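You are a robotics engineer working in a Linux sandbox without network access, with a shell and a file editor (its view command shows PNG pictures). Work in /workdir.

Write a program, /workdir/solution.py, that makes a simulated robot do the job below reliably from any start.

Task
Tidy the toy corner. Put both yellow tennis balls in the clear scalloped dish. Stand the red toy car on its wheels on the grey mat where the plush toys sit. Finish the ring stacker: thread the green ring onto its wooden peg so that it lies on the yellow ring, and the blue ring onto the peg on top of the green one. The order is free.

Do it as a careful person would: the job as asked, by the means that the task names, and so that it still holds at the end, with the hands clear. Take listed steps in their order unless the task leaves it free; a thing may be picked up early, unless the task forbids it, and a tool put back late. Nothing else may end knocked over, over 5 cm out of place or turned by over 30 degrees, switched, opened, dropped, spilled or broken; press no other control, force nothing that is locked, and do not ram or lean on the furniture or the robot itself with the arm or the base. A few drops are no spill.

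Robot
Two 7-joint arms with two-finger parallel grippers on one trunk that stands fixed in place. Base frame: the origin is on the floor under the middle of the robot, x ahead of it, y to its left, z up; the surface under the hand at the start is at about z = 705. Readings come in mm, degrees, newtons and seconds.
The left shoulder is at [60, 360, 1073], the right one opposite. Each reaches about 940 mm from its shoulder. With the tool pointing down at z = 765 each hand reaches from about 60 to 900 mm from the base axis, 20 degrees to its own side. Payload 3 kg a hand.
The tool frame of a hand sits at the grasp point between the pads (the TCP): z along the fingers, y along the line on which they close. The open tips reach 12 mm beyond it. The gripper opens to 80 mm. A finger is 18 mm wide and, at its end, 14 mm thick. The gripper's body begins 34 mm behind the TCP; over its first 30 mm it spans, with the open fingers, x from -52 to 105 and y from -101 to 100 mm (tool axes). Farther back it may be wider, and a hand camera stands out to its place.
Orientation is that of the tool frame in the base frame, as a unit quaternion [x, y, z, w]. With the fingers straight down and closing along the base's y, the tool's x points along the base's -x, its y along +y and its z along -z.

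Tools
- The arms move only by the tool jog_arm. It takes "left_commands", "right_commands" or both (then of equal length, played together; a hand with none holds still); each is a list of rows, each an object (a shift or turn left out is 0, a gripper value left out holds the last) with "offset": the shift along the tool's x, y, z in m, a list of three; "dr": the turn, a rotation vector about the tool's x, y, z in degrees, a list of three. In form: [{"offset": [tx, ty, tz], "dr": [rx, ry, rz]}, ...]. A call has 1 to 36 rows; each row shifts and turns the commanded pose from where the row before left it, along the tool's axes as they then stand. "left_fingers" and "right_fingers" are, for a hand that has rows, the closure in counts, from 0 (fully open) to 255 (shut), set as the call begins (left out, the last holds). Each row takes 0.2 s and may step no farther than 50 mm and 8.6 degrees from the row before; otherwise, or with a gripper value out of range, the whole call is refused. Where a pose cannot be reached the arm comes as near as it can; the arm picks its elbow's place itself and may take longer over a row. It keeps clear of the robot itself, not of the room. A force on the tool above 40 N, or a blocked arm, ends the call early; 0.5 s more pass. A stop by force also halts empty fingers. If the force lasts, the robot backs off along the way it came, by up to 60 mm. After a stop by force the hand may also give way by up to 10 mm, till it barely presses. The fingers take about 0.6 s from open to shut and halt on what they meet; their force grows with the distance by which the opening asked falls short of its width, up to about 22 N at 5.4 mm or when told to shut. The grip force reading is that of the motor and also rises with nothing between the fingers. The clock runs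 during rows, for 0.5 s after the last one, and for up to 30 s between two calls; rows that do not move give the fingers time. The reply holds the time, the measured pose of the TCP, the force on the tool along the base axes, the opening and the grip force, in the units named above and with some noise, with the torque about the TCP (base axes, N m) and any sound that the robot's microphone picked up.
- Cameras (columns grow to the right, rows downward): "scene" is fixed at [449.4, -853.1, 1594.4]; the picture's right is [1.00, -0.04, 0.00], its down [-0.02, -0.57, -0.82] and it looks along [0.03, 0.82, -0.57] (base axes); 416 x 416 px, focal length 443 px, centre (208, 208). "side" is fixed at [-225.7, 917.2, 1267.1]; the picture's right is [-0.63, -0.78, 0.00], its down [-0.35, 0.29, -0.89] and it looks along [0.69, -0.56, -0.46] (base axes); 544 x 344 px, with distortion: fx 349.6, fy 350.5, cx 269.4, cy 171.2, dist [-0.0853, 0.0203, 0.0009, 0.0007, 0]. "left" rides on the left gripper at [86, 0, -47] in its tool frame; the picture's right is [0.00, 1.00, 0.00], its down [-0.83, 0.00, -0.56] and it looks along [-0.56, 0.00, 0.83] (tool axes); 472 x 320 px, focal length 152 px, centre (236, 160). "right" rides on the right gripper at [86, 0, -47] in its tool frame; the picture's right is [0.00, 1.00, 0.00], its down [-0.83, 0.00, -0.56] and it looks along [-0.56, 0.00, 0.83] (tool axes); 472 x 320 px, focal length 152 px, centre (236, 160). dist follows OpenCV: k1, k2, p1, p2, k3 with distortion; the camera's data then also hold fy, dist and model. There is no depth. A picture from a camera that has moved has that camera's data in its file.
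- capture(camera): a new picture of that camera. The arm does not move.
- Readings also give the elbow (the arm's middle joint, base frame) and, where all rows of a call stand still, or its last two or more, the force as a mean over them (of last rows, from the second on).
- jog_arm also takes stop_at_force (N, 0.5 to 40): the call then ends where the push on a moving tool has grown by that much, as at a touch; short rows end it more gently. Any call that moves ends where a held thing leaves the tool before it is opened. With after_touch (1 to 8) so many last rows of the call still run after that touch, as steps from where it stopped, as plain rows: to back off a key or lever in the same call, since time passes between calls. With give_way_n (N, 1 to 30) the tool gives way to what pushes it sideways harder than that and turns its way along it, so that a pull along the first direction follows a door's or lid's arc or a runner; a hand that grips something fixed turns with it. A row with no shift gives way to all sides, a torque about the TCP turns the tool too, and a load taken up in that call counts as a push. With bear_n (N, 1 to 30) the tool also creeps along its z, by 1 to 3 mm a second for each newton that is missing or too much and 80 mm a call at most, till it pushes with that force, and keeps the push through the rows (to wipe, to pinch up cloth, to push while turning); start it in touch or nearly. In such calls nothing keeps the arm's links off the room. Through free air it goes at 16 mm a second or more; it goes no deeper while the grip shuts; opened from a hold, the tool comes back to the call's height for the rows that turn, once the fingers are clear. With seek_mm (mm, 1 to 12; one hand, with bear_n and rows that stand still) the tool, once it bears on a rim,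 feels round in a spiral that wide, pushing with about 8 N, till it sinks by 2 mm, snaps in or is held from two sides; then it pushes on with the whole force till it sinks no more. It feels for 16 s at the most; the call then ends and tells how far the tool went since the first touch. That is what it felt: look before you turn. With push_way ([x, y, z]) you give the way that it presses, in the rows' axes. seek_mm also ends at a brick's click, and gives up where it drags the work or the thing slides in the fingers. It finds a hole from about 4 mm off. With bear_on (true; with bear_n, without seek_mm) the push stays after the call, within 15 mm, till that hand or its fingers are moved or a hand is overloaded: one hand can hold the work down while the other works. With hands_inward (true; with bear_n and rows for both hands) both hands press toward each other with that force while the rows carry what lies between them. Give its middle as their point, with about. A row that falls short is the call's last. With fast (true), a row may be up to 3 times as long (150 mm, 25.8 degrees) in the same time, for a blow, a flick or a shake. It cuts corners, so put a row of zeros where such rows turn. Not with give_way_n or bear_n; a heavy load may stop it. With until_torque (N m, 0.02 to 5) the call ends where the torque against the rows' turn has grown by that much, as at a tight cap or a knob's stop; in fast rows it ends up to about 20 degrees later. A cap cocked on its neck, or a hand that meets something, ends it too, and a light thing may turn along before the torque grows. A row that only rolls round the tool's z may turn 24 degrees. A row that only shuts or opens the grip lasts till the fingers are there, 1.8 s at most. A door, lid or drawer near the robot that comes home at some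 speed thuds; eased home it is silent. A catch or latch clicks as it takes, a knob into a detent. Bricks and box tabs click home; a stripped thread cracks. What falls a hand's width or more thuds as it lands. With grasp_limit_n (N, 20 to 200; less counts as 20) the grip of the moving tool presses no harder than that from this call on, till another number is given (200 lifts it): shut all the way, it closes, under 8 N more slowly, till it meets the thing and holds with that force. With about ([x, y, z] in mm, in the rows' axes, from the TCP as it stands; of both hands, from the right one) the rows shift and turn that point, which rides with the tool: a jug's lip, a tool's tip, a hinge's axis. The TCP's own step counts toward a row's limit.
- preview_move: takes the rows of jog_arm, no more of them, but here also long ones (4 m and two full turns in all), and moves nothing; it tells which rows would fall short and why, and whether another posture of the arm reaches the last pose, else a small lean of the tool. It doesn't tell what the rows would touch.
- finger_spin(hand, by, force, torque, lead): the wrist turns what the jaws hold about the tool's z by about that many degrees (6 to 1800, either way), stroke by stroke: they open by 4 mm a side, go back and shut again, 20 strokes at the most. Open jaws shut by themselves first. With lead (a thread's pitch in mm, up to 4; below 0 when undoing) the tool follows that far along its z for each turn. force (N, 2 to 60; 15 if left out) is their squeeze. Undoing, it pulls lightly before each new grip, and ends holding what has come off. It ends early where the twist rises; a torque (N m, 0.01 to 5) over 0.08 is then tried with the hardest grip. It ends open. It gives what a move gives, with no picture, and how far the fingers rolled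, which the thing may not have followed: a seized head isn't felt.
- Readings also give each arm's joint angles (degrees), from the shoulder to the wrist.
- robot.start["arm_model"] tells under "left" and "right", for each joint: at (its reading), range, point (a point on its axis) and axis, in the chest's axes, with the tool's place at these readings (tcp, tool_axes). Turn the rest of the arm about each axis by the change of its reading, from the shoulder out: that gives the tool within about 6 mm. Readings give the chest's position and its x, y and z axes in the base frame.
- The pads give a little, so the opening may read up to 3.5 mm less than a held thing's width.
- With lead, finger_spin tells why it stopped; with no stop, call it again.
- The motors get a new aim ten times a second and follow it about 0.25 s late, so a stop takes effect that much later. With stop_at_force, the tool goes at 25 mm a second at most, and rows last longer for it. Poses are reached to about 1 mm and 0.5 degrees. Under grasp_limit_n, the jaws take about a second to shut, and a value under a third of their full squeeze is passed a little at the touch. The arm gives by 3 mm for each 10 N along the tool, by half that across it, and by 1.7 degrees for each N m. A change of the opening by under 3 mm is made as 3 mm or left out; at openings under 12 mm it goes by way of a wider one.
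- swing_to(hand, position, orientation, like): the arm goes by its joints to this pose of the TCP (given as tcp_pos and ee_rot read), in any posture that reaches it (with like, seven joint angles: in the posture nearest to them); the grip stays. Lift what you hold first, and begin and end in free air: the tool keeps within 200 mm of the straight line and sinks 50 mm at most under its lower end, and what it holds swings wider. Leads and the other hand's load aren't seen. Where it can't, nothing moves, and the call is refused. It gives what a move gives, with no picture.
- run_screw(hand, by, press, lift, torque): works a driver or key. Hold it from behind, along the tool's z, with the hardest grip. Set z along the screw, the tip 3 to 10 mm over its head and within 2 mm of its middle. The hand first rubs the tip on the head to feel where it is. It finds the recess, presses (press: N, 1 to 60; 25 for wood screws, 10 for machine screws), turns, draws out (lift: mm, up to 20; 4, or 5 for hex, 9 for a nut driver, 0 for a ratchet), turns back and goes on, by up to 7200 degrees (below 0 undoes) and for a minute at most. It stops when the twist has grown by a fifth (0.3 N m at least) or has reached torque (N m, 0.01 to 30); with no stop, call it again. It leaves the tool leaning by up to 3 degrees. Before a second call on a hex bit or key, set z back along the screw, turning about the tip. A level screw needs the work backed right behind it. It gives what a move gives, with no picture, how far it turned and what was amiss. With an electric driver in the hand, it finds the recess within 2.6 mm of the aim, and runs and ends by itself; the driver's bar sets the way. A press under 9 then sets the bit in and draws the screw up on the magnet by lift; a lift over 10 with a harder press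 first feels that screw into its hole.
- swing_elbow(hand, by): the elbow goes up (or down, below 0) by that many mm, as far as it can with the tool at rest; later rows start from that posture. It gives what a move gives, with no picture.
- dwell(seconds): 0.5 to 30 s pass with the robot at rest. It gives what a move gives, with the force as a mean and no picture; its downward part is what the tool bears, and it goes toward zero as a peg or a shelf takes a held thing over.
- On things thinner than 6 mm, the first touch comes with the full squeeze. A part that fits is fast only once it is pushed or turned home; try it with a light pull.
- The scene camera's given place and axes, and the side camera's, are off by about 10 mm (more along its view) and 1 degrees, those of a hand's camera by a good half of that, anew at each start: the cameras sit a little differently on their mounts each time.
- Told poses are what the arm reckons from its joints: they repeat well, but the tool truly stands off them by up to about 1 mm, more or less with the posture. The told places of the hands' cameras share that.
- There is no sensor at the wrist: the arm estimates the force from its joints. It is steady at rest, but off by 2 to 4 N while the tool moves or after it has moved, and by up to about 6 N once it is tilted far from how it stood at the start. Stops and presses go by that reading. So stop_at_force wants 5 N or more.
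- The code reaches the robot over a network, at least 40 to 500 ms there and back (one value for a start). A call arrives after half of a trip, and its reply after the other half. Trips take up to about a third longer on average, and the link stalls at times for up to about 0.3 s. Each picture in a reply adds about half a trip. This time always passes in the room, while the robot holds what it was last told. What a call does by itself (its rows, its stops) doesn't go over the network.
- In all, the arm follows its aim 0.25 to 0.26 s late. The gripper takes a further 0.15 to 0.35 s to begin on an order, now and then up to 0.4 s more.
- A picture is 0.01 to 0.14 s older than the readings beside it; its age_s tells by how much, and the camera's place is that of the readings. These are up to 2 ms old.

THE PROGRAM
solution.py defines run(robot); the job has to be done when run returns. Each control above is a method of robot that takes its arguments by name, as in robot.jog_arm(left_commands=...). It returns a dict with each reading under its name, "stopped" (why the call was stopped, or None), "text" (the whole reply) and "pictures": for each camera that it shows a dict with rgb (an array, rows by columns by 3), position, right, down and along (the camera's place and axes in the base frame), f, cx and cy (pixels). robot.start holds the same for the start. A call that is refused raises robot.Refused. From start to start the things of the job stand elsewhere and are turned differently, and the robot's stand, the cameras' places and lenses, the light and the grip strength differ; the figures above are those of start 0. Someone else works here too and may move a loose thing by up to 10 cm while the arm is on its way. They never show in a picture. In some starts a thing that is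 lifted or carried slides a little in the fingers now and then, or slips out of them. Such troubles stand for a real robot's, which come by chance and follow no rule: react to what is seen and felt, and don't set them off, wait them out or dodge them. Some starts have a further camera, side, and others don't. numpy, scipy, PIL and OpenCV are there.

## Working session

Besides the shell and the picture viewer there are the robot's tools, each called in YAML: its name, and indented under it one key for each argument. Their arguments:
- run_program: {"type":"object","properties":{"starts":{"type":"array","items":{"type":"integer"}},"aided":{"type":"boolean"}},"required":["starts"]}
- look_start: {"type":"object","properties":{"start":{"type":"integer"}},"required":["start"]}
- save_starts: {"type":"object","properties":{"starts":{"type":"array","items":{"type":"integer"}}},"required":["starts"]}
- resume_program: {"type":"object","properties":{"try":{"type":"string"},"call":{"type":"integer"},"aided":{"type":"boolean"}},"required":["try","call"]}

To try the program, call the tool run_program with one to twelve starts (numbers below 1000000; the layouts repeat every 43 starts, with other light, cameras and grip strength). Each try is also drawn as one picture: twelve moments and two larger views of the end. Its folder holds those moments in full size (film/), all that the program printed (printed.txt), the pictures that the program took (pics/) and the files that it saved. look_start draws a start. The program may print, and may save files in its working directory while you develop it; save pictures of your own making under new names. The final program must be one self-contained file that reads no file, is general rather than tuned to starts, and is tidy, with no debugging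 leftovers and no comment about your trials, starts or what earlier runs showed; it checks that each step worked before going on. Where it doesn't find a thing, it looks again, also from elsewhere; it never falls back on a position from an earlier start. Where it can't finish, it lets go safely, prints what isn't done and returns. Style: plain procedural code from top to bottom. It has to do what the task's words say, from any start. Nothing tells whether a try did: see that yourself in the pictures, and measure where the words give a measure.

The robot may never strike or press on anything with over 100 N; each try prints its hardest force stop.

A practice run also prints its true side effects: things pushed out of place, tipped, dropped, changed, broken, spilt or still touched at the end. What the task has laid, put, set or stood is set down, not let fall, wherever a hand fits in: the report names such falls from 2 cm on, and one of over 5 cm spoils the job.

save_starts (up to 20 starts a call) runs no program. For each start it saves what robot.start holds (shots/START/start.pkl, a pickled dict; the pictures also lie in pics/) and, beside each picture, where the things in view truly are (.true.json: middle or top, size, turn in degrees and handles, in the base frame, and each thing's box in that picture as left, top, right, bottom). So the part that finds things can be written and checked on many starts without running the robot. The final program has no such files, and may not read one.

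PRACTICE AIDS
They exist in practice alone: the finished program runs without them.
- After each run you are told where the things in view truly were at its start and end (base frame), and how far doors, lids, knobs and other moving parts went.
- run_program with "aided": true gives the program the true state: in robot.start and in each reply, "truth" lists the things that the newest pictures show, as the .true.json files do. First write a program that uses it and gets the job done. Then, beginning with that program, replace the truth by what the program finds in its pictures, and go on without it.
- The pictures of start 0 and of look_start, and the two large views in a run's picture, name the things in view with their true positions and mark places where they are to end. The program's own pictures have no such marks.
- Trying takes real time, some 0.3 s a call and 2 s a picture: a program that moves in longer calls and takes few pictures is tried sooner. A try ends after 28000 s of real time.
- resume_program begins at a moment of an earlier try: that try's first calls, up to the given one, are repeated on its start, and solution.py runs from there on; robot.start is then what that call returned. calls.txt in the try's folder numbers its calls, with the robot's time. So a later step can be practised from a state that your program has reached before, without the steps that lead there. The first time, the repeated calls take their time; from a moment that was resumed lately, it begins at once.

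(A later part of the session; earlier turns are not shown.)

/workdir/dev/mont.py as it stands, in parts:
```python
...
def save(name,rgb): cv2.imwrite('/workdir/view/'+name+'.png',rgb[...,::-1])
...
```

run_program:
  starts: [125,127,129,130,131,134,136,137,140,141,143,144]

```text
start 125: the program ran to its end; ended at 261 s after 117 calls; force stops 0; side effects: none; picture: runs/046_start125/film.png
truly, at the start (base frame, mm): tennis ball middle [649.0, 358.0, 738.0], turned -157.0 degrees; clear scalloped dish middle [521.0, 135.0, 720.0], turned -76.0 degrees; tennis ball middle [250.0, 154.0, 738.0], turned 48.0 degrees; toy car middle [778.0, 147.0, 736.0], turned 1.0 degrees; grey top top [865.0, 458.0, 705.0], turned -90.0 degrees; green stacking ring middle [266.0, -250.0, 714.0], turned 135.0 degrees; ring stacker middle [667.0, -127.0, 776.0], turned 85.0 degrees; blue stacking ring middle [480.0, -255.0, 714.0], turned -90.0 degrees; yellow stacking ring middle [667.0, -127.0, 766.0], turned 85.0 degrees; orange stacking ring middle [667.0, -127.0, 748.0], turned 85.0 degrees; red stacking ring middle [667.0, -127.0, 730.0], turned 85.0 degrees; rear wheels of the red toy car middle [742.0, 146.0, 721.0], turned to 0.0 degrees (shut 0.0, open 360.0); red cube block middle [630.0, -340.0, 721.0], turned -90.0 degrees; blue cylinder block middle [608.0, -393.0, 724.0], turned -73.0 degrees; shape sorter lid middle [763.0, -415.0, 794.0], turned to -0.0 degrees (shut 0.0, open 115.0); front wheels of the red toy car middle [814.0, 148.0, 721.0], turned to 0.0 degrees (shut 0.0, open 360.0)
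truly, at the end (base frame, mm): tennis ball middle [561.0, 156.0, 742.0], turned -157.0 degrees; clear scalloped dish middle [521.0, 135.0, 720.0], turned -76.0 degrees; tennis ball middle [481.0, 135.0, 742.0], turned 48.0 degrees; toy car middle [808.0, 386.0, 736.0], turned 1.0 degrees; grey top top [865.0, 458.0, 705.0], turned -90.0 degrees; green stacking ring middle [666.0, -128.0, 784.0], turned -154.0 degrees; ring stacker middle [667.0, -127.0, 776.0], turned 85.0 degrees; blue stacking ring middle [667.0, -127.0, 802.0], turned -88.0 degrees; green hexagon block middle [608.0, -499.0, 724.0], turned -39.0 degrees
truly, parts that move: rear wheels of the red toy car turns from 0 (shut) to 360 (open) degrees: 0 at the start, -1.6 to 0 on the way, -1.6 at the end; shape sorter lid turns from 0 (shut) to 115 (open) degrees: -0 at the start, -0 to -0 on the way, -0 at the end; front wheels of the red toy car turns from 0 (shut) to 360 (open) degrees: 0 at the start, -2.1 to 0 on the way, -2.1 at the end

start 127: the program ran to its end; ended at 297 s after 132 calls; force stops 0; side effects: none; picture: runs/046_start127/film.png
truly, at the start (base frame, mm): tennis ball middle [663.0, 503.0, 738.0], turned 65.0 degrees; clear scalloped dish middle [500.0, 296.0, 720.0], turned -90.0 degrees; tennis ball middle [453.0, 546.0, 738.0], turned -18.0 degrees; toy car middle [872.0, 180.0, 736.0], turned 120.0 degrees; grey top top [865.0, 459.0, 705.0], turned -90.0 degrees; green stacking ring middle [408.0, -99.0, 714.0], turned 69.0 degrees; ring stacker middle [841.0, -71.0, 776.0], turned -56.0 degrees; blue stacking ring middle [515.0, -101.0, 714.0], turned -47.0 degrees
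truly, at the end (base frame, mm): tennis ball middle [486.0, 244.0, 742.0], turned 76.0 degrees; clear scalloped dish middle [500.0, 296.0, 720.0], turned -90.0 degrees; tennis ball middle [510.0, 319.0, 742.0], turned -18.0 degrees; toy car middle [805.0, 388.0, 736.0], turned 125.0 degrees; grey top top [865.0, 459.0, 705.0], turned -90.0 degrees; green stacking ring middle [842.0, -71.0, 784.0], turned 78.0 degrees; ring stacker middle [841.0, -71.0, 776.0], turned -56.0 degrees; blue stacking ring middle [840.0, -71.0, 802.0], turned -37.0 degrees; green hexagon block middle [608.0, -499.0, 724.0], turned -39.0 degrees
truly, parts that move: shape sorter lid turns from 0 (shut) to 115 (open) degrees: -0 at the start, -0 to -0 on the way, -0 at the end; rear wheels of the red toy car turns from 0 (shut) to 360 (open) degrees: 0 at the start, -1.5 to 0.3 on the way, -1.5 at the end; front wheels of the red toy car turns from 0 (shut) to 360 (open) degrees: 0 at the start, -1.4 to 0.2 on the way, -1.3 at the end; music box drum turns from 0 (shut) to 360 (open) degrees: 0 at the start, 0 to 0 on the way, 0 at the end

start 129: the program ran to its end; ended at 306 s after 142 calls; force stops 0; side effects: none; picture: runs/046_start129/film.png
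truly, at the start (base frame, mm): tennis ball middle [554.0, 588.0, 738.0], turned -4.0 degrees; clear scalloped dish middle [544.0, 312.0, 720.0], turned 68.0 degrees; tennis ball middle [321.0, 652.0, 738.0], turned 166.0 degrees; toy car middle [912.0, 179.0, 736.0], turned -19.0 degrees; grey top top [865.0, 659.0, 705.0], turned -90.0 degrees; green stacking ring middle [280.0, 209.0, 714.0], turned -1.0 degrees; ring stacker middle [632.0, 52.0, 776.0], turned -170.0 degrees; blue stacking ring middle [480.0, -61.0, 714.0], turned -90.0 degrees; yellow stacking ring middle [632.0, 52.0, 766.0], turned -171.0 degrees; orange stacking ring middle [632.0, 52.0, 748.0], turned -171.0 degrees; red stacking ring middle [632.0, 52.0, 730.0], turned -170.0 degrees
truly, at the end (base frame, mm): tennis ball middle [586.0, 324.0, 742.0], turned -3.0 degrees; clear scalloped dish middle [544.0, 312.0, 720.0], turned 68.0 degrees; tennis ball middle [505.0, 319.0, 742.0], turned 165.0 degrees; toy car middle [816.0, 586.0, 736.0], turned 7.0 degrees; grey top top [865.0, 659.0, 705.0], turned -90.0 degrees; green stacking ring middle [633.0, 52.0, 784.0], turned -37.0 degrees; ring stacker middle [632.0, 52.0, 776.0], turned -171.0 degrees; blue stacking ring middle [632.0, 52.0, 802.0], turned -90.0 degrees; glockenspiel mallet middle [512.0, -470.0, 713.0], turned -90.0 degrees; toy glockenspiel middle [600.0, -470.0, 718.0], turned -90.0 degrees
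truly, parts that move: shape sorter lid turns from 0 (shut) to 115 (open) degrees: -0 at the start, -0 to -0 on the way, -0 at the end; rear wheels of the red toy car turns from 0 (shut) to 360 (open) degrees: 0 at the start, -0.5 to 2.2 on the way, 1.5 at the end; front wheels of the red toy car turns from 0 (shut) to 360 (open) degrees: 0 at the start, -4.3 to 0 on the way, -4.3 at the end; music box crank turns from 0 (shut) to 360 (open) degrees: -0 at the start, -0 to -0 on the way, -0 at the end

start 130: the program ran to its end; ended at 267 s after 118 calls; force stops 0; side effects: none; picture: runs/046_start130/film.png
truly, at the start (base frame, mm): tennis ball middle [491.0, 268.0, 738.0], turned 142.0 degrees; clear scalloped dish middle [525.0, -105.0, 720.0], turned -113.0 degrees; tennis ball middle [320.0, 45.0, 738.0], turned -98.0 degrees; toy car middle [771.0, -117.0, 736.0], turned 64.0 degrees; grey top top [865.0, 209.0, 705.0], turned -90.0 degrees; green stacking ring middle [290.0, -300.0, 714.0], turned -7.0 degrees; ring stacker middle [698.0, -360.0, 776.0], turned 44.0 degrees; blue stacking ring middle [543.0, -378.0, 714.0], turned 98.0 degrees; yellow stacking ring middle [698.0, -360.0, 766.0], turned 44.0 degrees; orange stacking ring middle [698.0, -360.0, 748.0], turned 44.0 degrees; red stacking ring middle [698.0, -360.0, 730.0], turned 44.0 degrees; red cube block middle [630.0, -590.0, 721.0], turned -90.0 degrees; front wheels of the red toy car middle [787.0, -84.0, 721.0], turned to 0.0 degrees (shut 0.0, open 360.0); blue cylinder block middle [608.0, -643.0, 724.0], turned -73.0 degrees; rear wheels of the red toy car middle [755.0, -150.0, 721.0], turned to 0.0 degrees (shut 0.0, open 360.0)
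truly, at the end (base frame, mm): tennis ball middle [550.0, -150.0, 742.0], turned 142.0 degrees; clear scalloped dish middle [525.0, -105.0, 720.0], turned -113.0 degrees; tennis ball middle [503.0, -75.0, 742.0], turned -98.0 degrees; toy car middle [766.0, 137.0, 736.0], turned 69.0 degrees; grey top top [865.0, 209.0, 705.0], turned -90.0 degrees; green stacking ring middle [697.0, -362.0, 784.0], turned 25.0 degrees; ring stacker middle [698.0, -360.0, 776.0], turned 44.0 degrees; blue stacking ring middle [698.0, -361.0, 802.0], turned 98.0 degrees
truly, parts that move: front wheels of the red toy car turns from 0 (shut) to 360 (open) degrees: 0 at the start, -1.5 to 0.3 on the way, -1.5 at the end; rear wheels of the red toy car turns from 0 (shut) to 360 (open) degrees: 0 at the start, 0 to 0.8 on the way, 0.2 at the end; shape sorter lid turns from 0 (shut) to 115 (open) degrees: -0 at the start, -0 to -0 on the way, -0 at the end

start 131: the program ran to its end; ended at 313 s after 142 calls; force stops 0; side effects: none; picture: runs/046_start131/film.png
truly, at the start (base frame, mm): tennis ball middle [583.0, 736.0, 738.0], turned 127.0 degrees; clear scalloped dish middle [542.0, 432.0, 720.0], turned -27.0 degrees; tennis ball middle [380.0, 745.0, 738.0], turned 74.0 degrees; toy car middle [896.0, 246.0, 736.0], turned -128.0 degrees; grey top top [865.0, 659.0, 705.0], turned -90.0 degrees; green stacking ring middle [293.0, 89.0, 714.0], turned 152.0 degrees; ring stacker middle [548.0, 146.0, 776.0], turned 12.0 degrees; blue stacking ring middle [416.0, 80.0, 714.0], turned -90.0 degrees; yellow stacking ring middle [548.0, 146.0, 766.0], turned 12.0 degrees; orange stacking ring middle [548.0, 146.0, 748.0], turned 12.0 degrees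; red stacking ring middle [548.0, 146.0, 730.0], turned 12.0 degrees; red cube block middle [630.0, -140.0, 721.0], turned -90.0 degrees; blue cylinder block middle [608.0, -193.0, 724.0], turned -73.0 degrees; yellow triangle block middle [635.0, -243.0, 724.0], turned -56.0 degrees; shape sorter lid middle [763.0, -215.0, 794.0], turned to -0.0 degrees (shut 0.0, open 115.0)
truly, at the end (base frame, mm): tennis ball middle [528.0, 468.0, 742.0], turned 127.0 degrees; clear scalloped dish middle [542.0, 432.0, 720.0], turned -27.0 degrees; tennis ball middle [583.0, 405.0, 742.0], turned 72.0 degrees; toy car middle [797.0, 586.0, 736.0], turned -174.0 degrees; grey top top [865.0, 659.0, 705.0], turned -90.0 degrees; green stacking ring middle [546.0, 149.0, 784.0], turned 133.0 degrees; ring stacker middle [548.0, 146.0, 776.0], turned 12.0 degrees; blue stacking ring middle [550.0, 145.0, 802.0], turned -92.0 degrees; glockenspiel mallet middle [512.0, -470.0, 713.0], turned -90.0 degrees; toy glockenspiel middle [600.0, -470.0, 718.0], turned -90.0 degrees
truly, parts that move: shape sorter lid turns from 0 (shut) to 115 (open) degrees: -0 at the start, -0 to -0 on the way, -0 at the end; front wheels of the red toy car turns from 0 (shut) to 360 (open) degrees: 0 at the start, -7.6 to 215.5 on the way, -3.6 at the end; rear wheels of the red toy car turns from 0 (shut) to 360 (open) degrees: 0 at the start, -218.6 to 0.3 on the way, -214.3 at the end

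start 134: the program ran to its end; ended at 301 s after 126 calls; force stops 0; side effects: none; picture: runs/046_start134/film.png
truly, at the start (base frame, mm): tennis ball middle [591.0, 396.0, 738.0], turned -97.0 degrees; clear scalloped dish middle [648.0, 98.0, 720.0], turned -78.0 degrees; tennis ball middle [321.0, 418.0, 738.0], turned -38.0 degrees; toy car middle [902.0, 95.0, 736.0], turned 23.0 degrees; grey top top [865.0, 458.0, 705.0], turned -90.0 degrees; green stacking ring middle [385.0, 65.0, 714.0], turned -99.0 degrees; ring stacker middle [781.0, -135.0, 776.0], turned 134.0 degrees; blue stacking ring middle [530.0, -109.0, 714.0], turned 38.0 degrees; yellow stacking ring middle [781.0, -135.0, 766.0], turned 134.0 degrees; orange stacking ring middle [781.0, -135.0, 748.0], turned 134.0 degrees; red stacking ring middle [781.0, -135.0, 730.0], turned 134.0 degrees; red cube block middle [630.0, -340.0, 721.0], turned -90.0 degrees; shape sorter lid middle [763.0, -415.0, 794.0], turned to -0.0 degrees (shut 0.0, open 115.0); blue cylinder block middle [608.0, -393.0, 724.0], turned -73.0 degrees; shape sorter box middle [765.0, -415.0, 747.0], turned -90.0 degrees
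truly, at the end (base frame, mm): tennis ball middle [636.0, 131.0, 742.0], turned -97.0 degrees; clear scalloped dish middle [648.0, 98.0, 720.0], turned -78.0 degrees; tennis ball middle [632.0, 53.0, 742.0], turned -138.0 degrees; toy car middle [764.0, 364.0, 736.0], turned 32.0 degrees; grey top top [865.0, 458.0, 705.0], turned -90.0 degrees; green stacking ring middle [782.0, -134.0, 784.0], turned -102.0 degrees; ring stacker middle [781.0, -135.0, 776.0], turned 134.0 degrees; blue stacking ring middle [782.0, -135.0, 802.0], turned 38.0 degrees; green hexagon block middle [608.0, -499.0, 724.0], turned -39.0 degrees
truly, parts that move: shape sorter lid turns from 0 (shut) to 115 (open) degrees: -0 at the start, -0 to -0 on the way, -0 at the end; rear wheels of the red toy car turns from 0 (shut) to 360 (open) degrees: 0 at the start, -4.3 to 0 on the way, -4.1 at the end; front wheels of the red toy car turns from 0 (shut) to 360 (open) degrees: 0 at the start, -2 to 0 on the way, -2 at the end

start 136: the program ran to its end; ended at 363 s after 150 calls; force stops 0; side effects: none; picture: runs/046_start136/film.png
truly, at the start (base frame, mm): tennis ball middle [642.0, 303.0, 738.0], turned 168.0 degrees; clear scalloped dish middle [598.0, -79.0, 720.0], turned 168.0 degrees; tennis ball middle [362.0, 293.0, 738.0], turned -72.0 degrees; toy car middle [906.0, -163.0, 736.0], turned 87.0 degrees; grey top top [915.0, 209.0, 705.0], turned -90.0 degrees; green stacking ring middle [300.0, -155.0, 714.0], turned -174.0 degrees; ring stacker middle [865.0, -359.0, 776.0], turned -115.0 degrees; blue stacking ring middle [537.0, -374.0, 714.0], turned 68.0 degrees; left birch drawer middle [431.0, -306.0, 591.0], slid to 0.0 (shut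 0.0, open 304.0)
truly, at the end (base frame, mm): tennis ball middle [607.0, -41.0, 742.0], turned 168.0 degrees; clear scalloped dish middle [598.0, -79.0, 720.0], turned 168.0 degrees; tennis ball middle [573.0, -121.0, 742.0], turned -129.0 degrees; toy car middle [809.0, 91.0, 736.0], turned 26.0 degrees; grey top top [915.0, 209.0, 705.0], turned -90.0 degrees; green stacking ring middle [866.0, -357.0, 784.0], turned -97.0 degrees; ring stacker middle [865.0, -359.0, 776.0], turned -115.0 degrees; blue stacking ring middle [865.0, -358.0, 802.0], turned 83.0 degrees
truly, parts that move: left birch drawer slides from 0 (shut) to 304 (open) mm: 0 at the start, 0 to 0 on the way, 0 at the end; shape sorter lid turns from 0 (shut) to 115 (open) degrees: -0 at the start, -0 to -0 on the way, -0 at the end; rear wheels of the red toy car turns from 0 (shut) to 360 (open) degrees: 0 at the start, -316.9 to 2.2 on the way, -316.2 at the end; top grey drawer slides from 0 (shut) to 296 (open) mm: 0 at the start, 0 to 0 on the way, 0 at the end; front wheels of the red toy car turns from 0 (shut) to 360 (open) degrees: 0 at the start, -3.5 to 0.5 on the way, -3.5 at the end; middle grey drawer slides from 0 (shut) to 296 (open) mm: 0 at the start, 0 to 0 on the way, 0 at the end

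start 137: the program ran to its end; ended at 349 s after 140 calls; force stops 0; side effects: none; picture: runs/046_start137/film.png
truly, at the start (base frame, mm): tennis ball middle [504.0, 658.0, 738.0], turned 97.0 degrees; clear scalloped dish middle [500.0, 354.0, 720.0], turned -90.0 degrees; tennis ball middle [260.0, 619.0, 738.0], turned 42.0 degrees; toy car middle [951.0, 227.0, 736.0], turned 100.0 degrees; grey top top [865.0, 559.0, 705.0], turned -90.0 degrees; green stacking ring middle [366.0, 72.0, 714.0], turned 41.0 degrees; ring stacker middle [782.0, -1.0, 776.0], turned -47.0 degrees; blue stacking ring middle [486.0, 180.0, 714.0], turned -173.0 degrees; yellow stacking ring middle [782.0, -1.0, 766.0], turned -47.0 degrees; orange stacking ring middle [782.0, -1.0, 748.0], turned -47.0 degrees; red stacking ring middle [782.0, -1.0, 730.0], turned -47.0 degrees; red cube block middle [630.0, -240.0, 721.0], turned -90.0 degrees
truly, at the end (base frame, mm): tennis ball middle [502.0, 392.0, 742.0], turned 97.0 degrees; clear scalloped dish middle [500.0, 354.0, 720.0], turned -90.0 degrees; tennis ball middle [462.0, 319.0, 742.0], turned 42.0 degrees; toy car middle [806.0, 487.0, 736.0], turned 161.0 degrees; grey top top [865.0, 559.0, 705.0], turned -90.0 degrees; green stacking ring middle [783.0, 1.0, 784.0], turned 38.0 degrees; ring stacker middle [782.0, -1.0, 776.0], turned -47.0 degrees; blue stacking ring middle [782.0, 0.0, 802.0], turned 157.0 degrees; glockenspiel mallet middle [512.0, -570.0, 713.0], turned -90.0 degrees
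truly, parts that move: shape sorter lid turns from 0 (shut) to 115 (open) degrees: -0 at the start, -0 to -0 on the way, -0 at the end; rear wheels of the red toy car turns from 0 (shut) to 360 (open) degrees: 0 at the start, 0 to 285.7 on the way, 285.4 at the end; front wheels of the red toy car turns from 0 (shut) to 360 (open) degrees: 0 at the start, 0 to 0.9 on the way, 0.9 at the end; top grey drawer slides from 0 (shut) to 296 (open) mm: 0 at the start, 0 to 0 on the way, 0 at the end; middle grey drawer slides from 0 (shut) to 296 (open) mm: 0 at the start, 0 to 0 on the way, 0 at the end

start 140: the program ran to its end; ended at 289 s after 122 calls; force stops 0; side effects: none; picture: runs/046_start140/film.png
truly, at the start (base frame, mm): tennis ball middle [604.0, 210.0, 738.0], turned 126.0 degrees; clear scalloped dish middle [550.0, 29.0, 720.0], turned -90.0 degrees; tennis ball middle [489.0, 298.0, 738.0], turned 91.0 degrees; toy car middle [619.0, -150.0, 736.0], turned 14.0 degrees; grey top top [915.0, 209.0, 705.0], turned -90.0 degrees; green stacking ring middle [380.0, -284.0, 714.0], turned -91.0 degrees; ring stacker middle [847.0, -296.0, 776.0], turned 84.0 degrees; blue stacking ring middle [708.0, -350.0, 714.0], turned 124.0 degrees; rear wheels of the red toy car middle [584.0, -159.0, 721.0], turned to 0.0 degrees (shut 0.0, open 360.0); front wheels of the red toy car middle [654.0, -141.0, 721.0], turned to 0.0 degrees (shut 0.0, open 360.0); yellow stacking ring middle [847.0, -296.0, 766.0], turned 84.0 degrees; left birch drawer middle [431.0, -306.0, 591.0], slid to 0.0 (shut 0.0, open 304.0); orange stacking ring middle [847.0, -296.0, 748.0], turned 84.0 degrees; red stacking ring middle [847.0, -296.0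, 730.0], turned 84.0 degrees; red cube block middle [680.0, -590.0, 721.0], turned -90.0 degrees
truly, at the end (base frame, mm): tennis ball middle [589.0, 1.0, 742.0], turned 125.0 degrees; clear scalloped dish middle [550.0, 29.0, 720.0], turned -90.0 degrees; tennis ball middle [524.0, 52.0, 742.0], turned 91.0 degrees; toy car middle [853.0, 176.0, 736.0], turned 25.0 degrees; grey top top [915.0, 209.0, 705.0], turned -90.0 degrees; green stacking ring middle [847.0, -297.0, 784.0], turned -85.0 degrees; ring stacker middle [847.0, -296.0, 776.0], turned 84.0 degrees; blue stacking ring middle [847.0, -295.0, 802.0], turned 126.0 degrees
truly, parts that move: rear wheels of the red toy car turns from 0 (shut) to 360 (open) degrees: 0 at the start, -1.2 to 487.5 on the way, 487.5 at the end; front wheels of the red toy car turns from 0 (shut) to 360 (open) degrees: 0 at the start, 0 to 631.8 on the way, 631.3 at the end; left birch drawer slides from 0 (shut) to 304 (open) mm: 0 at the start, 0 to 0 on the way, 0 at the end; shape sorter lid turns from 0 (shut) to 115 (open) degrees: -0 at the start, -0 to -0 on the way, -0 at the end; top grey drawer slides from 0 (shut) to 296 (open) mm: 0 at the start, 0 to 0 on the way, 0 at the end; middle grey drawer slides from 0 (shut) to 296 (open) mm: 0 at the start, 0 to 0 on the way, 0 at the end

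start 141: the program ran to its end; ended at 251 s after 114 calls; force stops 0; side effects: none; picture: runs/046_start141/film.png
truly, at the start (base frame, mm): tennis ball middle [606.0, 323.0, 738.0], turned -71.0 degrees; clear scalloped dish middle [600.0, 118.0, 720.0], turned -90.0 degrees; tennis ball middle [468.0, 352.0, 738.0], turned 69.0 degrees; toy car middle [804.0, -6.0, 736.0], turned 129.0 degrees; grey top top [965.0, 258.0, 705.0], turned -90.0 degrees; green stacking ring middle [366.0, -100.0, 714.0], turned -61.0 degrees; ring stacker middle [760.0, -318.0, 776.0], turned -94.0 degrees; blue stacking ring middle [753.0, -144.0, 714.0], turned 126.0 degrees; yellow stacking ring middle [760.0, -318.0, 766.0], turned -94.0 degrees; orange stacking ring middle [760.0, -318.0, 748.0], turned -94.0 degrees; red stacking ring middle [760.0, -318.0, 730.0], turned -94.0 degrees; front wheels of the red toy car middle [781.0, 22.0, 721.0], turned to -0.0 degrees (shut 0.0, open 360.0); rear wheels of the red toy car middle [827.0, -34.0, 721.0], turned to -0.0 degrees (shut 0.0, open 360.0); left birch drawer middle [481.0, -256.0, 591.0], slid to 0.0 (shut 0.0, open 304.0)
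truly, at the end (base frame, mm): tennis ball middle [598.0, 150.0, 742.0], turned -72.0 degrees; clear scalloped dish middle [600.0, 118.0, 720.0], turned -90.0 degrees; tennis ball middle [571.0, 72.0, 742.0], turned 69.0 degrees; toy car middle [897.0, 186.0, 736.0], turned 130.0 degrees; grey top top [965.0, 258.0, 705.0], turned -90.0 degrees; green stacking ring middle [760.0, -320.0, 784.0], turned -60.0 degrees; ring stacker middle [760.0, -318.0, 776.0], turned -94.0 degrees; blue stacking ring middle [760.0, -318.0, 802.0], turned 126.0 degrees
truly, parts that move: front wheels of the red toy car turns from 0 (shut) to 360 (open) degrees: -0 at the start, -0.2 to 0.7 on the way, 0.7 at the end; rear wheels of the red toy car turns from 0 (shut) to 360 (open) degrees: -0 at the start, -0.5 to -0 on the way, -0.3 at the end; left birch drawer slides from 0 (shut) to 304 (open) mm: 0 at the start, 0 to 0 on the way, 0 at the end; shape sorter lid turns from 0 (shut) to 115 (open) degrees: -0 at the start, -0 to -0 on the way, -0 at the end; top grey drawer slides from 0 (shut) to 296 (open) mm: 0 at the start, 0 to 0 on the way, 0 at the end; middle grey drawer slides from 0 (shut) to 296 (open) mm: 0 at the start, 0 to 0 on the way, 0 at the end

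start 143: the program ran to its end; ended at 296 s after 127 calls; force stops 0; side effects: none; picture: runs/046_start143/film.png
truly, at the start (base frame, mm): tennis ball middle [489.0, 321.0, 738.0], turned -141.0 degrees; clear scalloped dish middle [641.0, -109.0, 720.0], turned -171.0 degrees; tennis ball middle [393.0, -57.0, 738.0], turned 51.0 degrees; toy car middle [790.0, -398.0, 736.0], turned 67.0 degrees; grey top top [865.0, 208.0, 705.0], turned -90.0 degrees; green stacking ring middle [377.0, -361.0, 714.0], turned -126.0 degrees; ring stacker middle [647.0, -401.0, 776.0], turned 89.0 degrees; blue stacking ring middle [518.0, -348.0, 714.0], turned -80.0 degrees; yellow stacking ring middle [647.0, -401.0, 766.0], turned 89.0 degrees; orange stacking ring middle [647.0, -401.0, 748.0], turned 89.0 degrees; red stacking ring middle [647.0, -401.0, 730.0], turned 89.0 degrees
truly, at the end (base frame, mm): tennis ball middle [631.0, -79.0, 742.0], turned -141.0 degrees; clear scalloped dish middle [641.0, -109.0, 720.0], turned -171.0 degrees; tennis ball middle [664.0, -156.0, 742.0], turned 63.0 degrees; toy car middle [764.0, 133.0, 736.0], turned -162.0 degrees; grey top top [865.0, 208.0, 705.0], turned -90.0 degrees; green stacking ring middle [647.0, -401.0, 784.0], turned -143.0 degrees; ring stacker middle [647.0, -401.0, 776.0], turned 89.0 degrees; blue stacking ring middle [647.0, -400.0, 802.0], turned -80.0 degrees; yellow stacking ring middle [647.0, -401.0, 766.0], turned 89.0 degrees
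truly, parts that move: rear wheels of the red toy car turns from 0 (shut) to 360 (open) degrees: 0 at the start, -3.2 to 0 on the way, -3.2 at the end; shape sorter lid turns from 0 (shut) to 115 (open) degrees: -0 at the start, -0 to -0 on the way, -0 at the end; front wheels of the red toy car turns from 0 (shut) to 360 (open) degrees: 0 at the start, -3.4 to 0 on the way, -3 at the end; left birch drawer slides from 0 (shut) to 304 (open) mm: 0 at the start, 0 to 0 on the way, 0 at the end; top grey drawer slides from 0 (shut) to 296 (open) mm: 0 at the start, 0 to 0 on the way, 0 at the end; middle grey drawer slides from 0 (shut) to 296 (open) mm: 0 at the start, 0 to 0 on the way, 0 at the end

start 144: the program ran to its end; ended at 294 s after 120 calls; force stops 0; side effects: none; picture: runs/046_start144/film.png
truly, at the start (base frame, mm): tennis ball middle [522.0, 276.0, 738.0], turned -22.0 degrees; clear scalloped dish middle [624.0, -103.0, 720.0], turned -100.0 degrees; tennis ball middle [426.0, 166.0, 738.0], turned -20.0 degrees; toy car middle [896.0, -395.0, 736.0], turned -59.0 degrees; grey top top [915.0, 208.0, 705.0], turned -90.0 degrees; green stacking ring middle [330.0, -290.0, 714.0], turned 82.0 degrees; ring stacker middle [657.0, -395.0, 776.0], turned -153.0 degrees; blue stacking ring middle [530.0, -494.0, 714.0], turned -90.0 degrees; yellow stacking ring middle [657.0, -395.0, 766.0], turned -153.0 degrees; orange stacking ring middle [657.0, -395.0, 748.0], turned -153.0 degrees; red stacking ring middle [657.0, -395.0, 730.0], turned -153.0 degrees; red cube block middle [680.0, -590.0, 721.0], turned -90.0 degrees; blue cylinder block middle [658.0, -643.0, 724.0], turned -73.0 degrees
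truly, at the end (base frame, mm): tennis ball middle [615.0, -75.0, 742.0], turned -22.0 degrees; clear scalloped dish middle [624.0, -103.0, 720.0], turned -100.0 degrees; tennis ball middle [611.0, -156.0, 742.0], turned -35.0 degrees; toy car middle [809.0, 91.0, 736.0], turned 19.0 degrees; grey top top [915.0, 208.0, 705.0], turned -90.0 degrees; green stacking ring middle [658.0, -397.0, 784.0], turned 92.0 degrees; ring stacker middle [657.0, -395.0, 776.0], turned -153.0 degrees; blue stacking ring middle [657.0, -396.0, 802.0], turned -89.0 degrees
truly, parts that move: shape sorter lid turns from 0 (shut) to 115 (open) degrees: -0 at the start, -0 to -0 on the way, -0 at the end; rear wheels of the red toy car turns from 0 (shut) to 360 (open) degrees: 0 at the start, -1.8 to 0.1 on the way, -1.8 at the end; front wheels of the red toy car turns from 0 (shut) to 360 (open) degrees: 0 at the start, -0.2 to 1.5 on the way, 1.4 at the end
```

```bash
cd /workdir; md5sum solution.py; ls -d runs/046_* runs/045_*; for d in runs/046_*; do echo "== $d dwell=$(grep -c dwell $d/calls.txt) printed=$(wc -c < $d/printed.txt)"; cat $d/printed.txt; done
```

```text
70d288c80eec13268a231f811d168060  solution.py
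runs/045_start109
runs/045_start110
runs/045_start111
runs/045_start112
runs/045_start114
runs/045_start115
runs/045_start117
runs/045_start118
runs/045_start119
runs/045_start120
runs/045_start121
runs/045_start85
runs/046_start125
runs/046_start127
runs/046_start129
runs/046_start130
runs/046_start131
runs/046_start134
runs/046_start136
runs/046_start137
runs/046_start140
runs/046_start141
runs/046_start143
runs/046_start144
== runs/046_start125 dwell=0 printed=0
== runs/046_start127 dwell=2 printed=0
== runs/046_start129 dwell=4 printed=0
== runs/046_start130 dwell=0 printed=0
== runs/046_start131 dwell=0 printed=0
== runs/046_start134 dwell=0 printed=0
== runs/046_start136 dwell=2 printed=0
== runs/046_start137 dwell=0 printed=0
== runs/046_start140 dwell=0 printed=0
== runs/046_start141 dwell=2 printed=0
== runs/046_start143 dwell=0 printed=0
== runs/046_start144 dwell=0 printed=0
```

```bash
cd /workdir; for d in runs/046_*; do ls $d; ls $d/film | tail -3; break; done
```

```text
calls.txt
film
film.png
pics
printed.txt
solution.py
09_189s.png
10_227s.png
11_261s.png
```

```bash
cd /workdir; md5sum solution.py; for s in 127 129 136 141; do echo "== $s"; grep -n -B3 -A5 dwell runs/046_start$s/calls.txt | cut -c1-220; done; echo; for s in 112 121; do echo "== $s"; grep -n -B2 -A3 dwell runs/045_start$s/calls.txt | cut -c1-220; done
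```

```text
70d288c80eec13268a231f811d168060  solution.py
== 127
62-62 146.4 s jog_arm
63-63 146.5 s capture
64-64 151.0 s jog_arm
65:65 152.3 s dwell
66-66 153.9 s jog_arm
67-67 156.5 s jog_arm
68:68 159.0 s dwell
69-69 159.1 s capture
70-70 163.8 s swing_to
71-71 163.9 s capture
72-72 167.5 s jog_arm
73-73 172.2 s jog_arm
== 129
46-46 101.4 s jog_arm
47-47 103.0 s jog_arm
48-48 107.9 s jog_arm
49:49 109.3 s dwell
50-50 110.7 s jog_arm
51-51 113.2 s jog_arm
52:52 115.8 s dwell
53-53 115.8 s capture
54-54 121.1 s swing_to
55-55 123.0 s swing_to
56-56 123.1 s capture
57-57 125.7 s jog_arm
--
60-60 133.5 s jog_arm
61-61 135.2 s jog_arm
62-62 138.3 s jog_arm
63:63 139.6 s dwell
64-64 141.0 s jog_arm
65-65 143.6 s jog_arm
66:66 146.1 s dwell
67-67 146.2 s capture
68-68 149.8 s swing_to
69-69 149.9 s capture
70-70 152.7 s jog_arm
71-71 157.2 s jog_arm
== 136
63-63 155.8 s jog_arm
64-64 156.0 s capture
65-65 159.4 s jog_arm
66:66 160.9 s dwell
67-67 162.6 s jog_arm
68-68 165.3 s jog_arm
69:69 168.1 s dwell
70-70 168.3 s capture
71-71 172.0 s swing_to
72-72 172.2 s capture
73-73 175.5 s jog_arm
74-74 180.2 s jog_arm
== 141
96-96 214.3 s jog_arm
97-97 214.4 s capture
98-98 218.9 s jog_arm
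99:99 220.3 s dwell
100-100 221.8 s jog_arm
101-101 224.4 s jog_arm
102:102 227.0 s dwell
103-103 227.0 s capture
104-104 230.6 s swing_to
105-105 232.5 s swing_to
106-106 234.3 s swing_to
107-107 234.4 s capture

== 112
84-84 222.0 s jog_arm
85-85 223.9 s jog_arm
86:86 225.5 s dwell
87-87 228.8 s jog_arm
88-88 229.2 s capture
89-89 234.6 s jog_arm
== 121
106-106 247.1 s jog_arm
107-107 248.6 s jog_arm
108:108 250.0 s dwell
109-109 254.1 s jog_arm
110-110 254.2 s capture
111-111 259.0 s jog_arm
```

```bash
cd /workdir; grep -n "dwell" solution.py; python3 - <<'E'
from PIL import Image, ImageDraw
import glob
ds=sorted(glob.glob('runs/046_*'))
for d in ds:
    f=sorted(glob.glob(d+'/film/*.png'))[-1]
    print(d,f,Image.open(f).size, Image.open(d+'/film.png').size)
E
```

```text
1190:        world["reading"] = robot.dwell(seconds=0.8)
1517:        send(world, "dwell", seconds=2.0)
runs/046_start125 runs/046_start125/film/11_261s.png (640, 400) (1280, 1000)
runs/046_start127 runs/046_start127/film/11_297s.png (640, 400) (1280, 1000)
runs/046_start129 runs/046_start129/film/11_306s.png (640, 400) (1280, 1000)
runs/046_start130 runs/046_start130/film/11_267s.png (640, 400) (1280, 1000)
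runs/046_start131 runs/046_start131/film/11_313s.png (640, 400) (1280, 1000)
runs/046_start134 runs/046_start134/film/11_301s.png (640, 400) (1280, 1000)
runs/046_start136 runs/046_start136/film/11_363s.png (640, 400) (1280, 1000)
runs/046_start137 runs/046_start137/film/11_349s.png (640, 400) (1280, 1000)
runs/046_start140 runs/046_start140/film/11_289s.png (640, 400) (1280, 1000)
runs/046_start141 runs/046_start141/film/11_251s.png (640, 400) (1280, 1000)
runs/046_start143 runs/046_start143/film/11_296s.png (640, 400) (1280, 1000)
runs/046_start144 runs/046_start144/film/11_294s.png (640, 400) (1280, 1000)
```

```bash
cd /workdir; python3 - <<'E'
from PIL import Image, ImageDraw
import glob
ds=sorted(glob.glob('runs/046_*'))
for k in range(2):
    W=Image.new('RGB',(1920,800))
    for i,d in enumerate(ds[6*k:6*k+6]):
        f=sorted(glob.glob(d+'/film/*.png'))[-1]
        im=Image.open(f).convert('RGB'); ImageDraw.Draw(im).text((8,380),d[-8:],fill=(255,0,255))
        W.paste(im,(640*(i%3),400*(i//3)))
    W.save(f'/tmp/end046_{k}.png')
E
for s in 127 129 136 141; do echo "== $s"; ls runs/046_start$s/pics | grep png | tr '\n' ' '; echo; done; sed -n 1175,1200p solution.py; sed -n 1505,1614p solution.py
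```

```text
== 127
000_left.png 000_right.png 000_scene.png 000_side.png 005_right.png 008_right.png 012_right.png 018_left.png 021_left.png 025_left.png 030_left.png 034_left.png 039_left.png 044_left.png 051_right.png 055_right.png 060_scene.png 063_right.png 065_right.png 070_right.png 073_right.png 077_right.png 082_scene.png 089_right.png 091_right.png 095_right.png 100_right.png 102_right.png 107_right.png 112_left.png 115_left.png 120_scene.png 122_left.png 128_left.png 130_left.png 133_left.png 138_scene.png 140_left.png 145_left.png 150_left.png 153_left.png 159_right.png 
== 129
000_left.png 000_right.png 000_scene.png 000_side.png 005_right.png 009_right.png 013_right.png 020_left.png 022_left.png 026_left.png 030_left.png 034_left.png 039_scene.png 041_left.png 046_left.png 054_right.png 058_right.png 069_right.png 073_right.png 077_right.png 087_right.png 089_right.png 093_right.png 098_right.png 100_right.png 105_right.png 109_right.png 112_right.png 117_right.png 119_right.png 124_right.png 129_left.png 132_left.png 137_scene.png 139_left.png 144_left.png 147_left.png 150_left.png 155_scene.png 157_left.png 162_left.png 166_left.png 169_left.png 172_left.png 
== 136
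000_left.png 000_right.png 000_scene.png 000_side.png 007_right.png 009_right.png 012_right.png 020_left.png 024_left.png 028_left.png 035_right.png 041_right.png 048_right.png 053_right.png 058_right.png 063_scene.png 065_right.png 070_right.png 075_right.png 079_right.png 085_scene.png 092_right.png 094_right.png 098_right.png 103_right.png 105_right.png 110_right.png 114_right.png 117_right.png 122_scene.png 124_right.png 126_right.png 131_right.png 137_left.png 140_left.png 145_scene.png 147_left.png 152_left.png 156_left.png 159_left.png 164_scene.png 166_left.png 170_left.png 175_left.png 181_right.png 
== 141
000_left.png 000_right.png 000_scene.png 000_side.png 005_right.png 008_right.png 010_right.png 017_left.png 019_left.png 023_left.png 028_left.png 032_left.png 038_left.png 043_left.png 050_right.png 054_right.png 059_scene.png 062_right.png 064_right.png 069_right.png 072_right.png 076_right.png 081_right.png 083_right.png 089_right.png 095_left.png 099_left.png 104_left.png 109_left.png 114_left.png 118_left.png 122_scene.png 129_left.png 133_left.png 139_right.png 
def in_dish(world, ball):
    return "dish" in world["things"] and apart(ball["pos"], world["things"]["dish"]["pos"]) < DISH_RIM - 25


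# ---------------------------------------------------------------- moving

def send(world, tool, **arguments):
    """Make a call and keep its readings. Returns why it ended early, or None."""
    robot, load = world["robot"], world["load"]
    try:
        world["reading"] = getattr(robot, tool)(**arguments)
    except robot.Refused as refusal:
        return str(refusal) or "refused"
    stopped = world["reading"]["stopped"]
    if stopped and "left the tool" in stopped:
        world["reading"] = robot.dwell(seconds=0.8)
    if load is not None:
        pos, rot = hand_pose(world, load["side"])
        load["thing"].update(pos=pos + rot @ load["pos"], rot=rot @ load["rot"])
    return stopped


def set_fingers(world, side, opening):
    if abs(world["reading"][side + "_width"] - opening) > 2:
        send(world, "jog_arm", **{side + "_commands": [{}], side + "_fingers": round(255 * (1 - opening / 80))})

    """Open the fingers, take the hand away and look at what has become of the thing."""
    load = world["load"]
    side, thing, dropped = load["side"], load["thing"], not holding(world)
    world["load"] = None
    rest = float(rest_height(world, thing["kind"], thing["pos"])) if rest is None else rest
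    anchor_anew(world, thing, np.r_[thing["pos"][:2], rest], rest)
    heading = heading_of(thing["rot"][:, 0]) if thing["kind"] == "car" else 0.0
    thing.update(rot=turn_z(heading), checked=False, close=None)
    set_fingers(world, side, load["grip"]["opening"])
    back_away(world, side)
    if dropped:
        note_mishap(world, thing)
        send(world, "dwell", seconds=2.0)
    look(world, side)


def move_thing(world, thing):
    """Take the thing and put it where it belongs, or on the way there. Failing that, set it down elsewhere."""
    plan = approach(world, thing)
    if plan is None or not grasp(world, thing, plan):
        return
    thing["shifts"] = 0 if plan["use"] in ("place", "roll") else thing["shifts"] + 1
    if plan["use"] == "roll":
        glide(world, plan["side"], list(zip(*rolling_way(thing, plan["option"]["grip"]))), 4.0, stop_at_force=14)
        return let_go(world)
    for attempt in range(3 if plan["use"] == "drag" else 6):
        use, wish = (plan["use"], plan["wish"]) if attempt < 3 else ("shift", thing["pos"])
        place = carry(world, use, wish)
        if place is not None and (use == "drag" or lower(world, place)):
            return let_go(world, RING_SEAT.get(thing["kind"]) if use == "place" else None)
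        if not holding(world):
            return let_go(world)
    pos, rot = hand_pose(world, plan["side"])
    glide(world, plan["side"], [(np.r_[pos[:2], TABLE + 10], rot)], 4.0, stop_at_force=5.5)
    let_go(world)


# ---------------------------------------------------------------- the job

def in_place(world, thing):
    kind = thing["kind"]
    if kind == "ball":
        return in_dish(world, thing)
    if kind == "car":
        on_mat = world["corner"] is not None and (thing["pos"] - world["corner"])[:2].min() > 80
        return on_mat and not has_fallen(thing)
    stacker = world["things"].get("stacker")
    seated = abs(thing["pos"][2] - RING_SEAT[kind]) < 8
    return seated and stacker is not None and apart(thing["pos"], stacker["pos"]) < 15


def things_of(world, kind):
    return world["balls"] if kind == "ball" else [world["things"][kind]] if kind in world["things"] else []


def is_done(world, kind):
    """Whether the things of a kind have been seen where they belong. A seated blue ring hides the green one."""
    if kind == "green" and any(in_place(world, ring) for ring in things_of(world, "blue")):
        return True
    things = things_of(world, kind)
    return len(things) == 1 + (kind == "ball") and all(thing["checked"] and in_place(world, thing) for thing in things)


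def work_on(world, kind):
    """Take the next step of one part of the job: find what is missing, check what is unsure, or move a thing."""
    home = {"car": "mat", "ball": "dish"}.get(kind, "stacker")
    if not search(world, home):
        return
    things = [thing for thing in things_of(world, kind) if not (thing["checked"] and in_place(world, thing))]
    if not things:
        search(world, kind, 1 + (kind == "ball"))
    elif not things[0]["checked"]:
        check_on(world, things[0])
    elif home != "mat" and not world["things"][home]["checked"]:
        check_on(world, world["things"][home])
    else:
        move_thing(world, things[world["dice"].integers(len(things))])


def make_world(robot):
    start = robot.start
    return {"robot": robot, "reading": start, "arms": {side: make_arm(start, side) for side in HANDS}, "load": None,
            "mounts": {camera: np.zeros(6) for camera in start["pictures"]}, "wood": {}, "anchors": [], "sightings": [],
            "tracks": [], "things": {}, "balls": [], "corner": None, "mishap": np.array([560.0, 0.0, TABLE]),
            "views": [], "counted": 0, "car lost": False, "dice": np.random.default_rng(0)}


def run(robot):
    """Work through the parts of the job, setting aside one that stalls; then look at everything once more."""
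    world = make_world(robot)
    survey(world)
    steps, reviewed = dict.fromkeys(JOBS, 0), False
    while True:
        waiting = [kind for kind in JOBS if not is_done(world, kind) and steps[kind] < 16
                   and (kind != "blue" or is_done(world, "green"))]
        if waiting:
            kind = min(waiting, key=lambda kind: steps[kind] // 4)
            steps[kind] += 1
            work_on(world, kind)
        elif not reviewed:
            reviewed = True
            for thing in real_things(world):
                thing["checked"] = False
        else:
            break
    for side in HANDS:
        park(world, side)
    for kind, complaint in JOBS.items():
        if not is_done(world, kind):
            print("Not done:", complaint)
```

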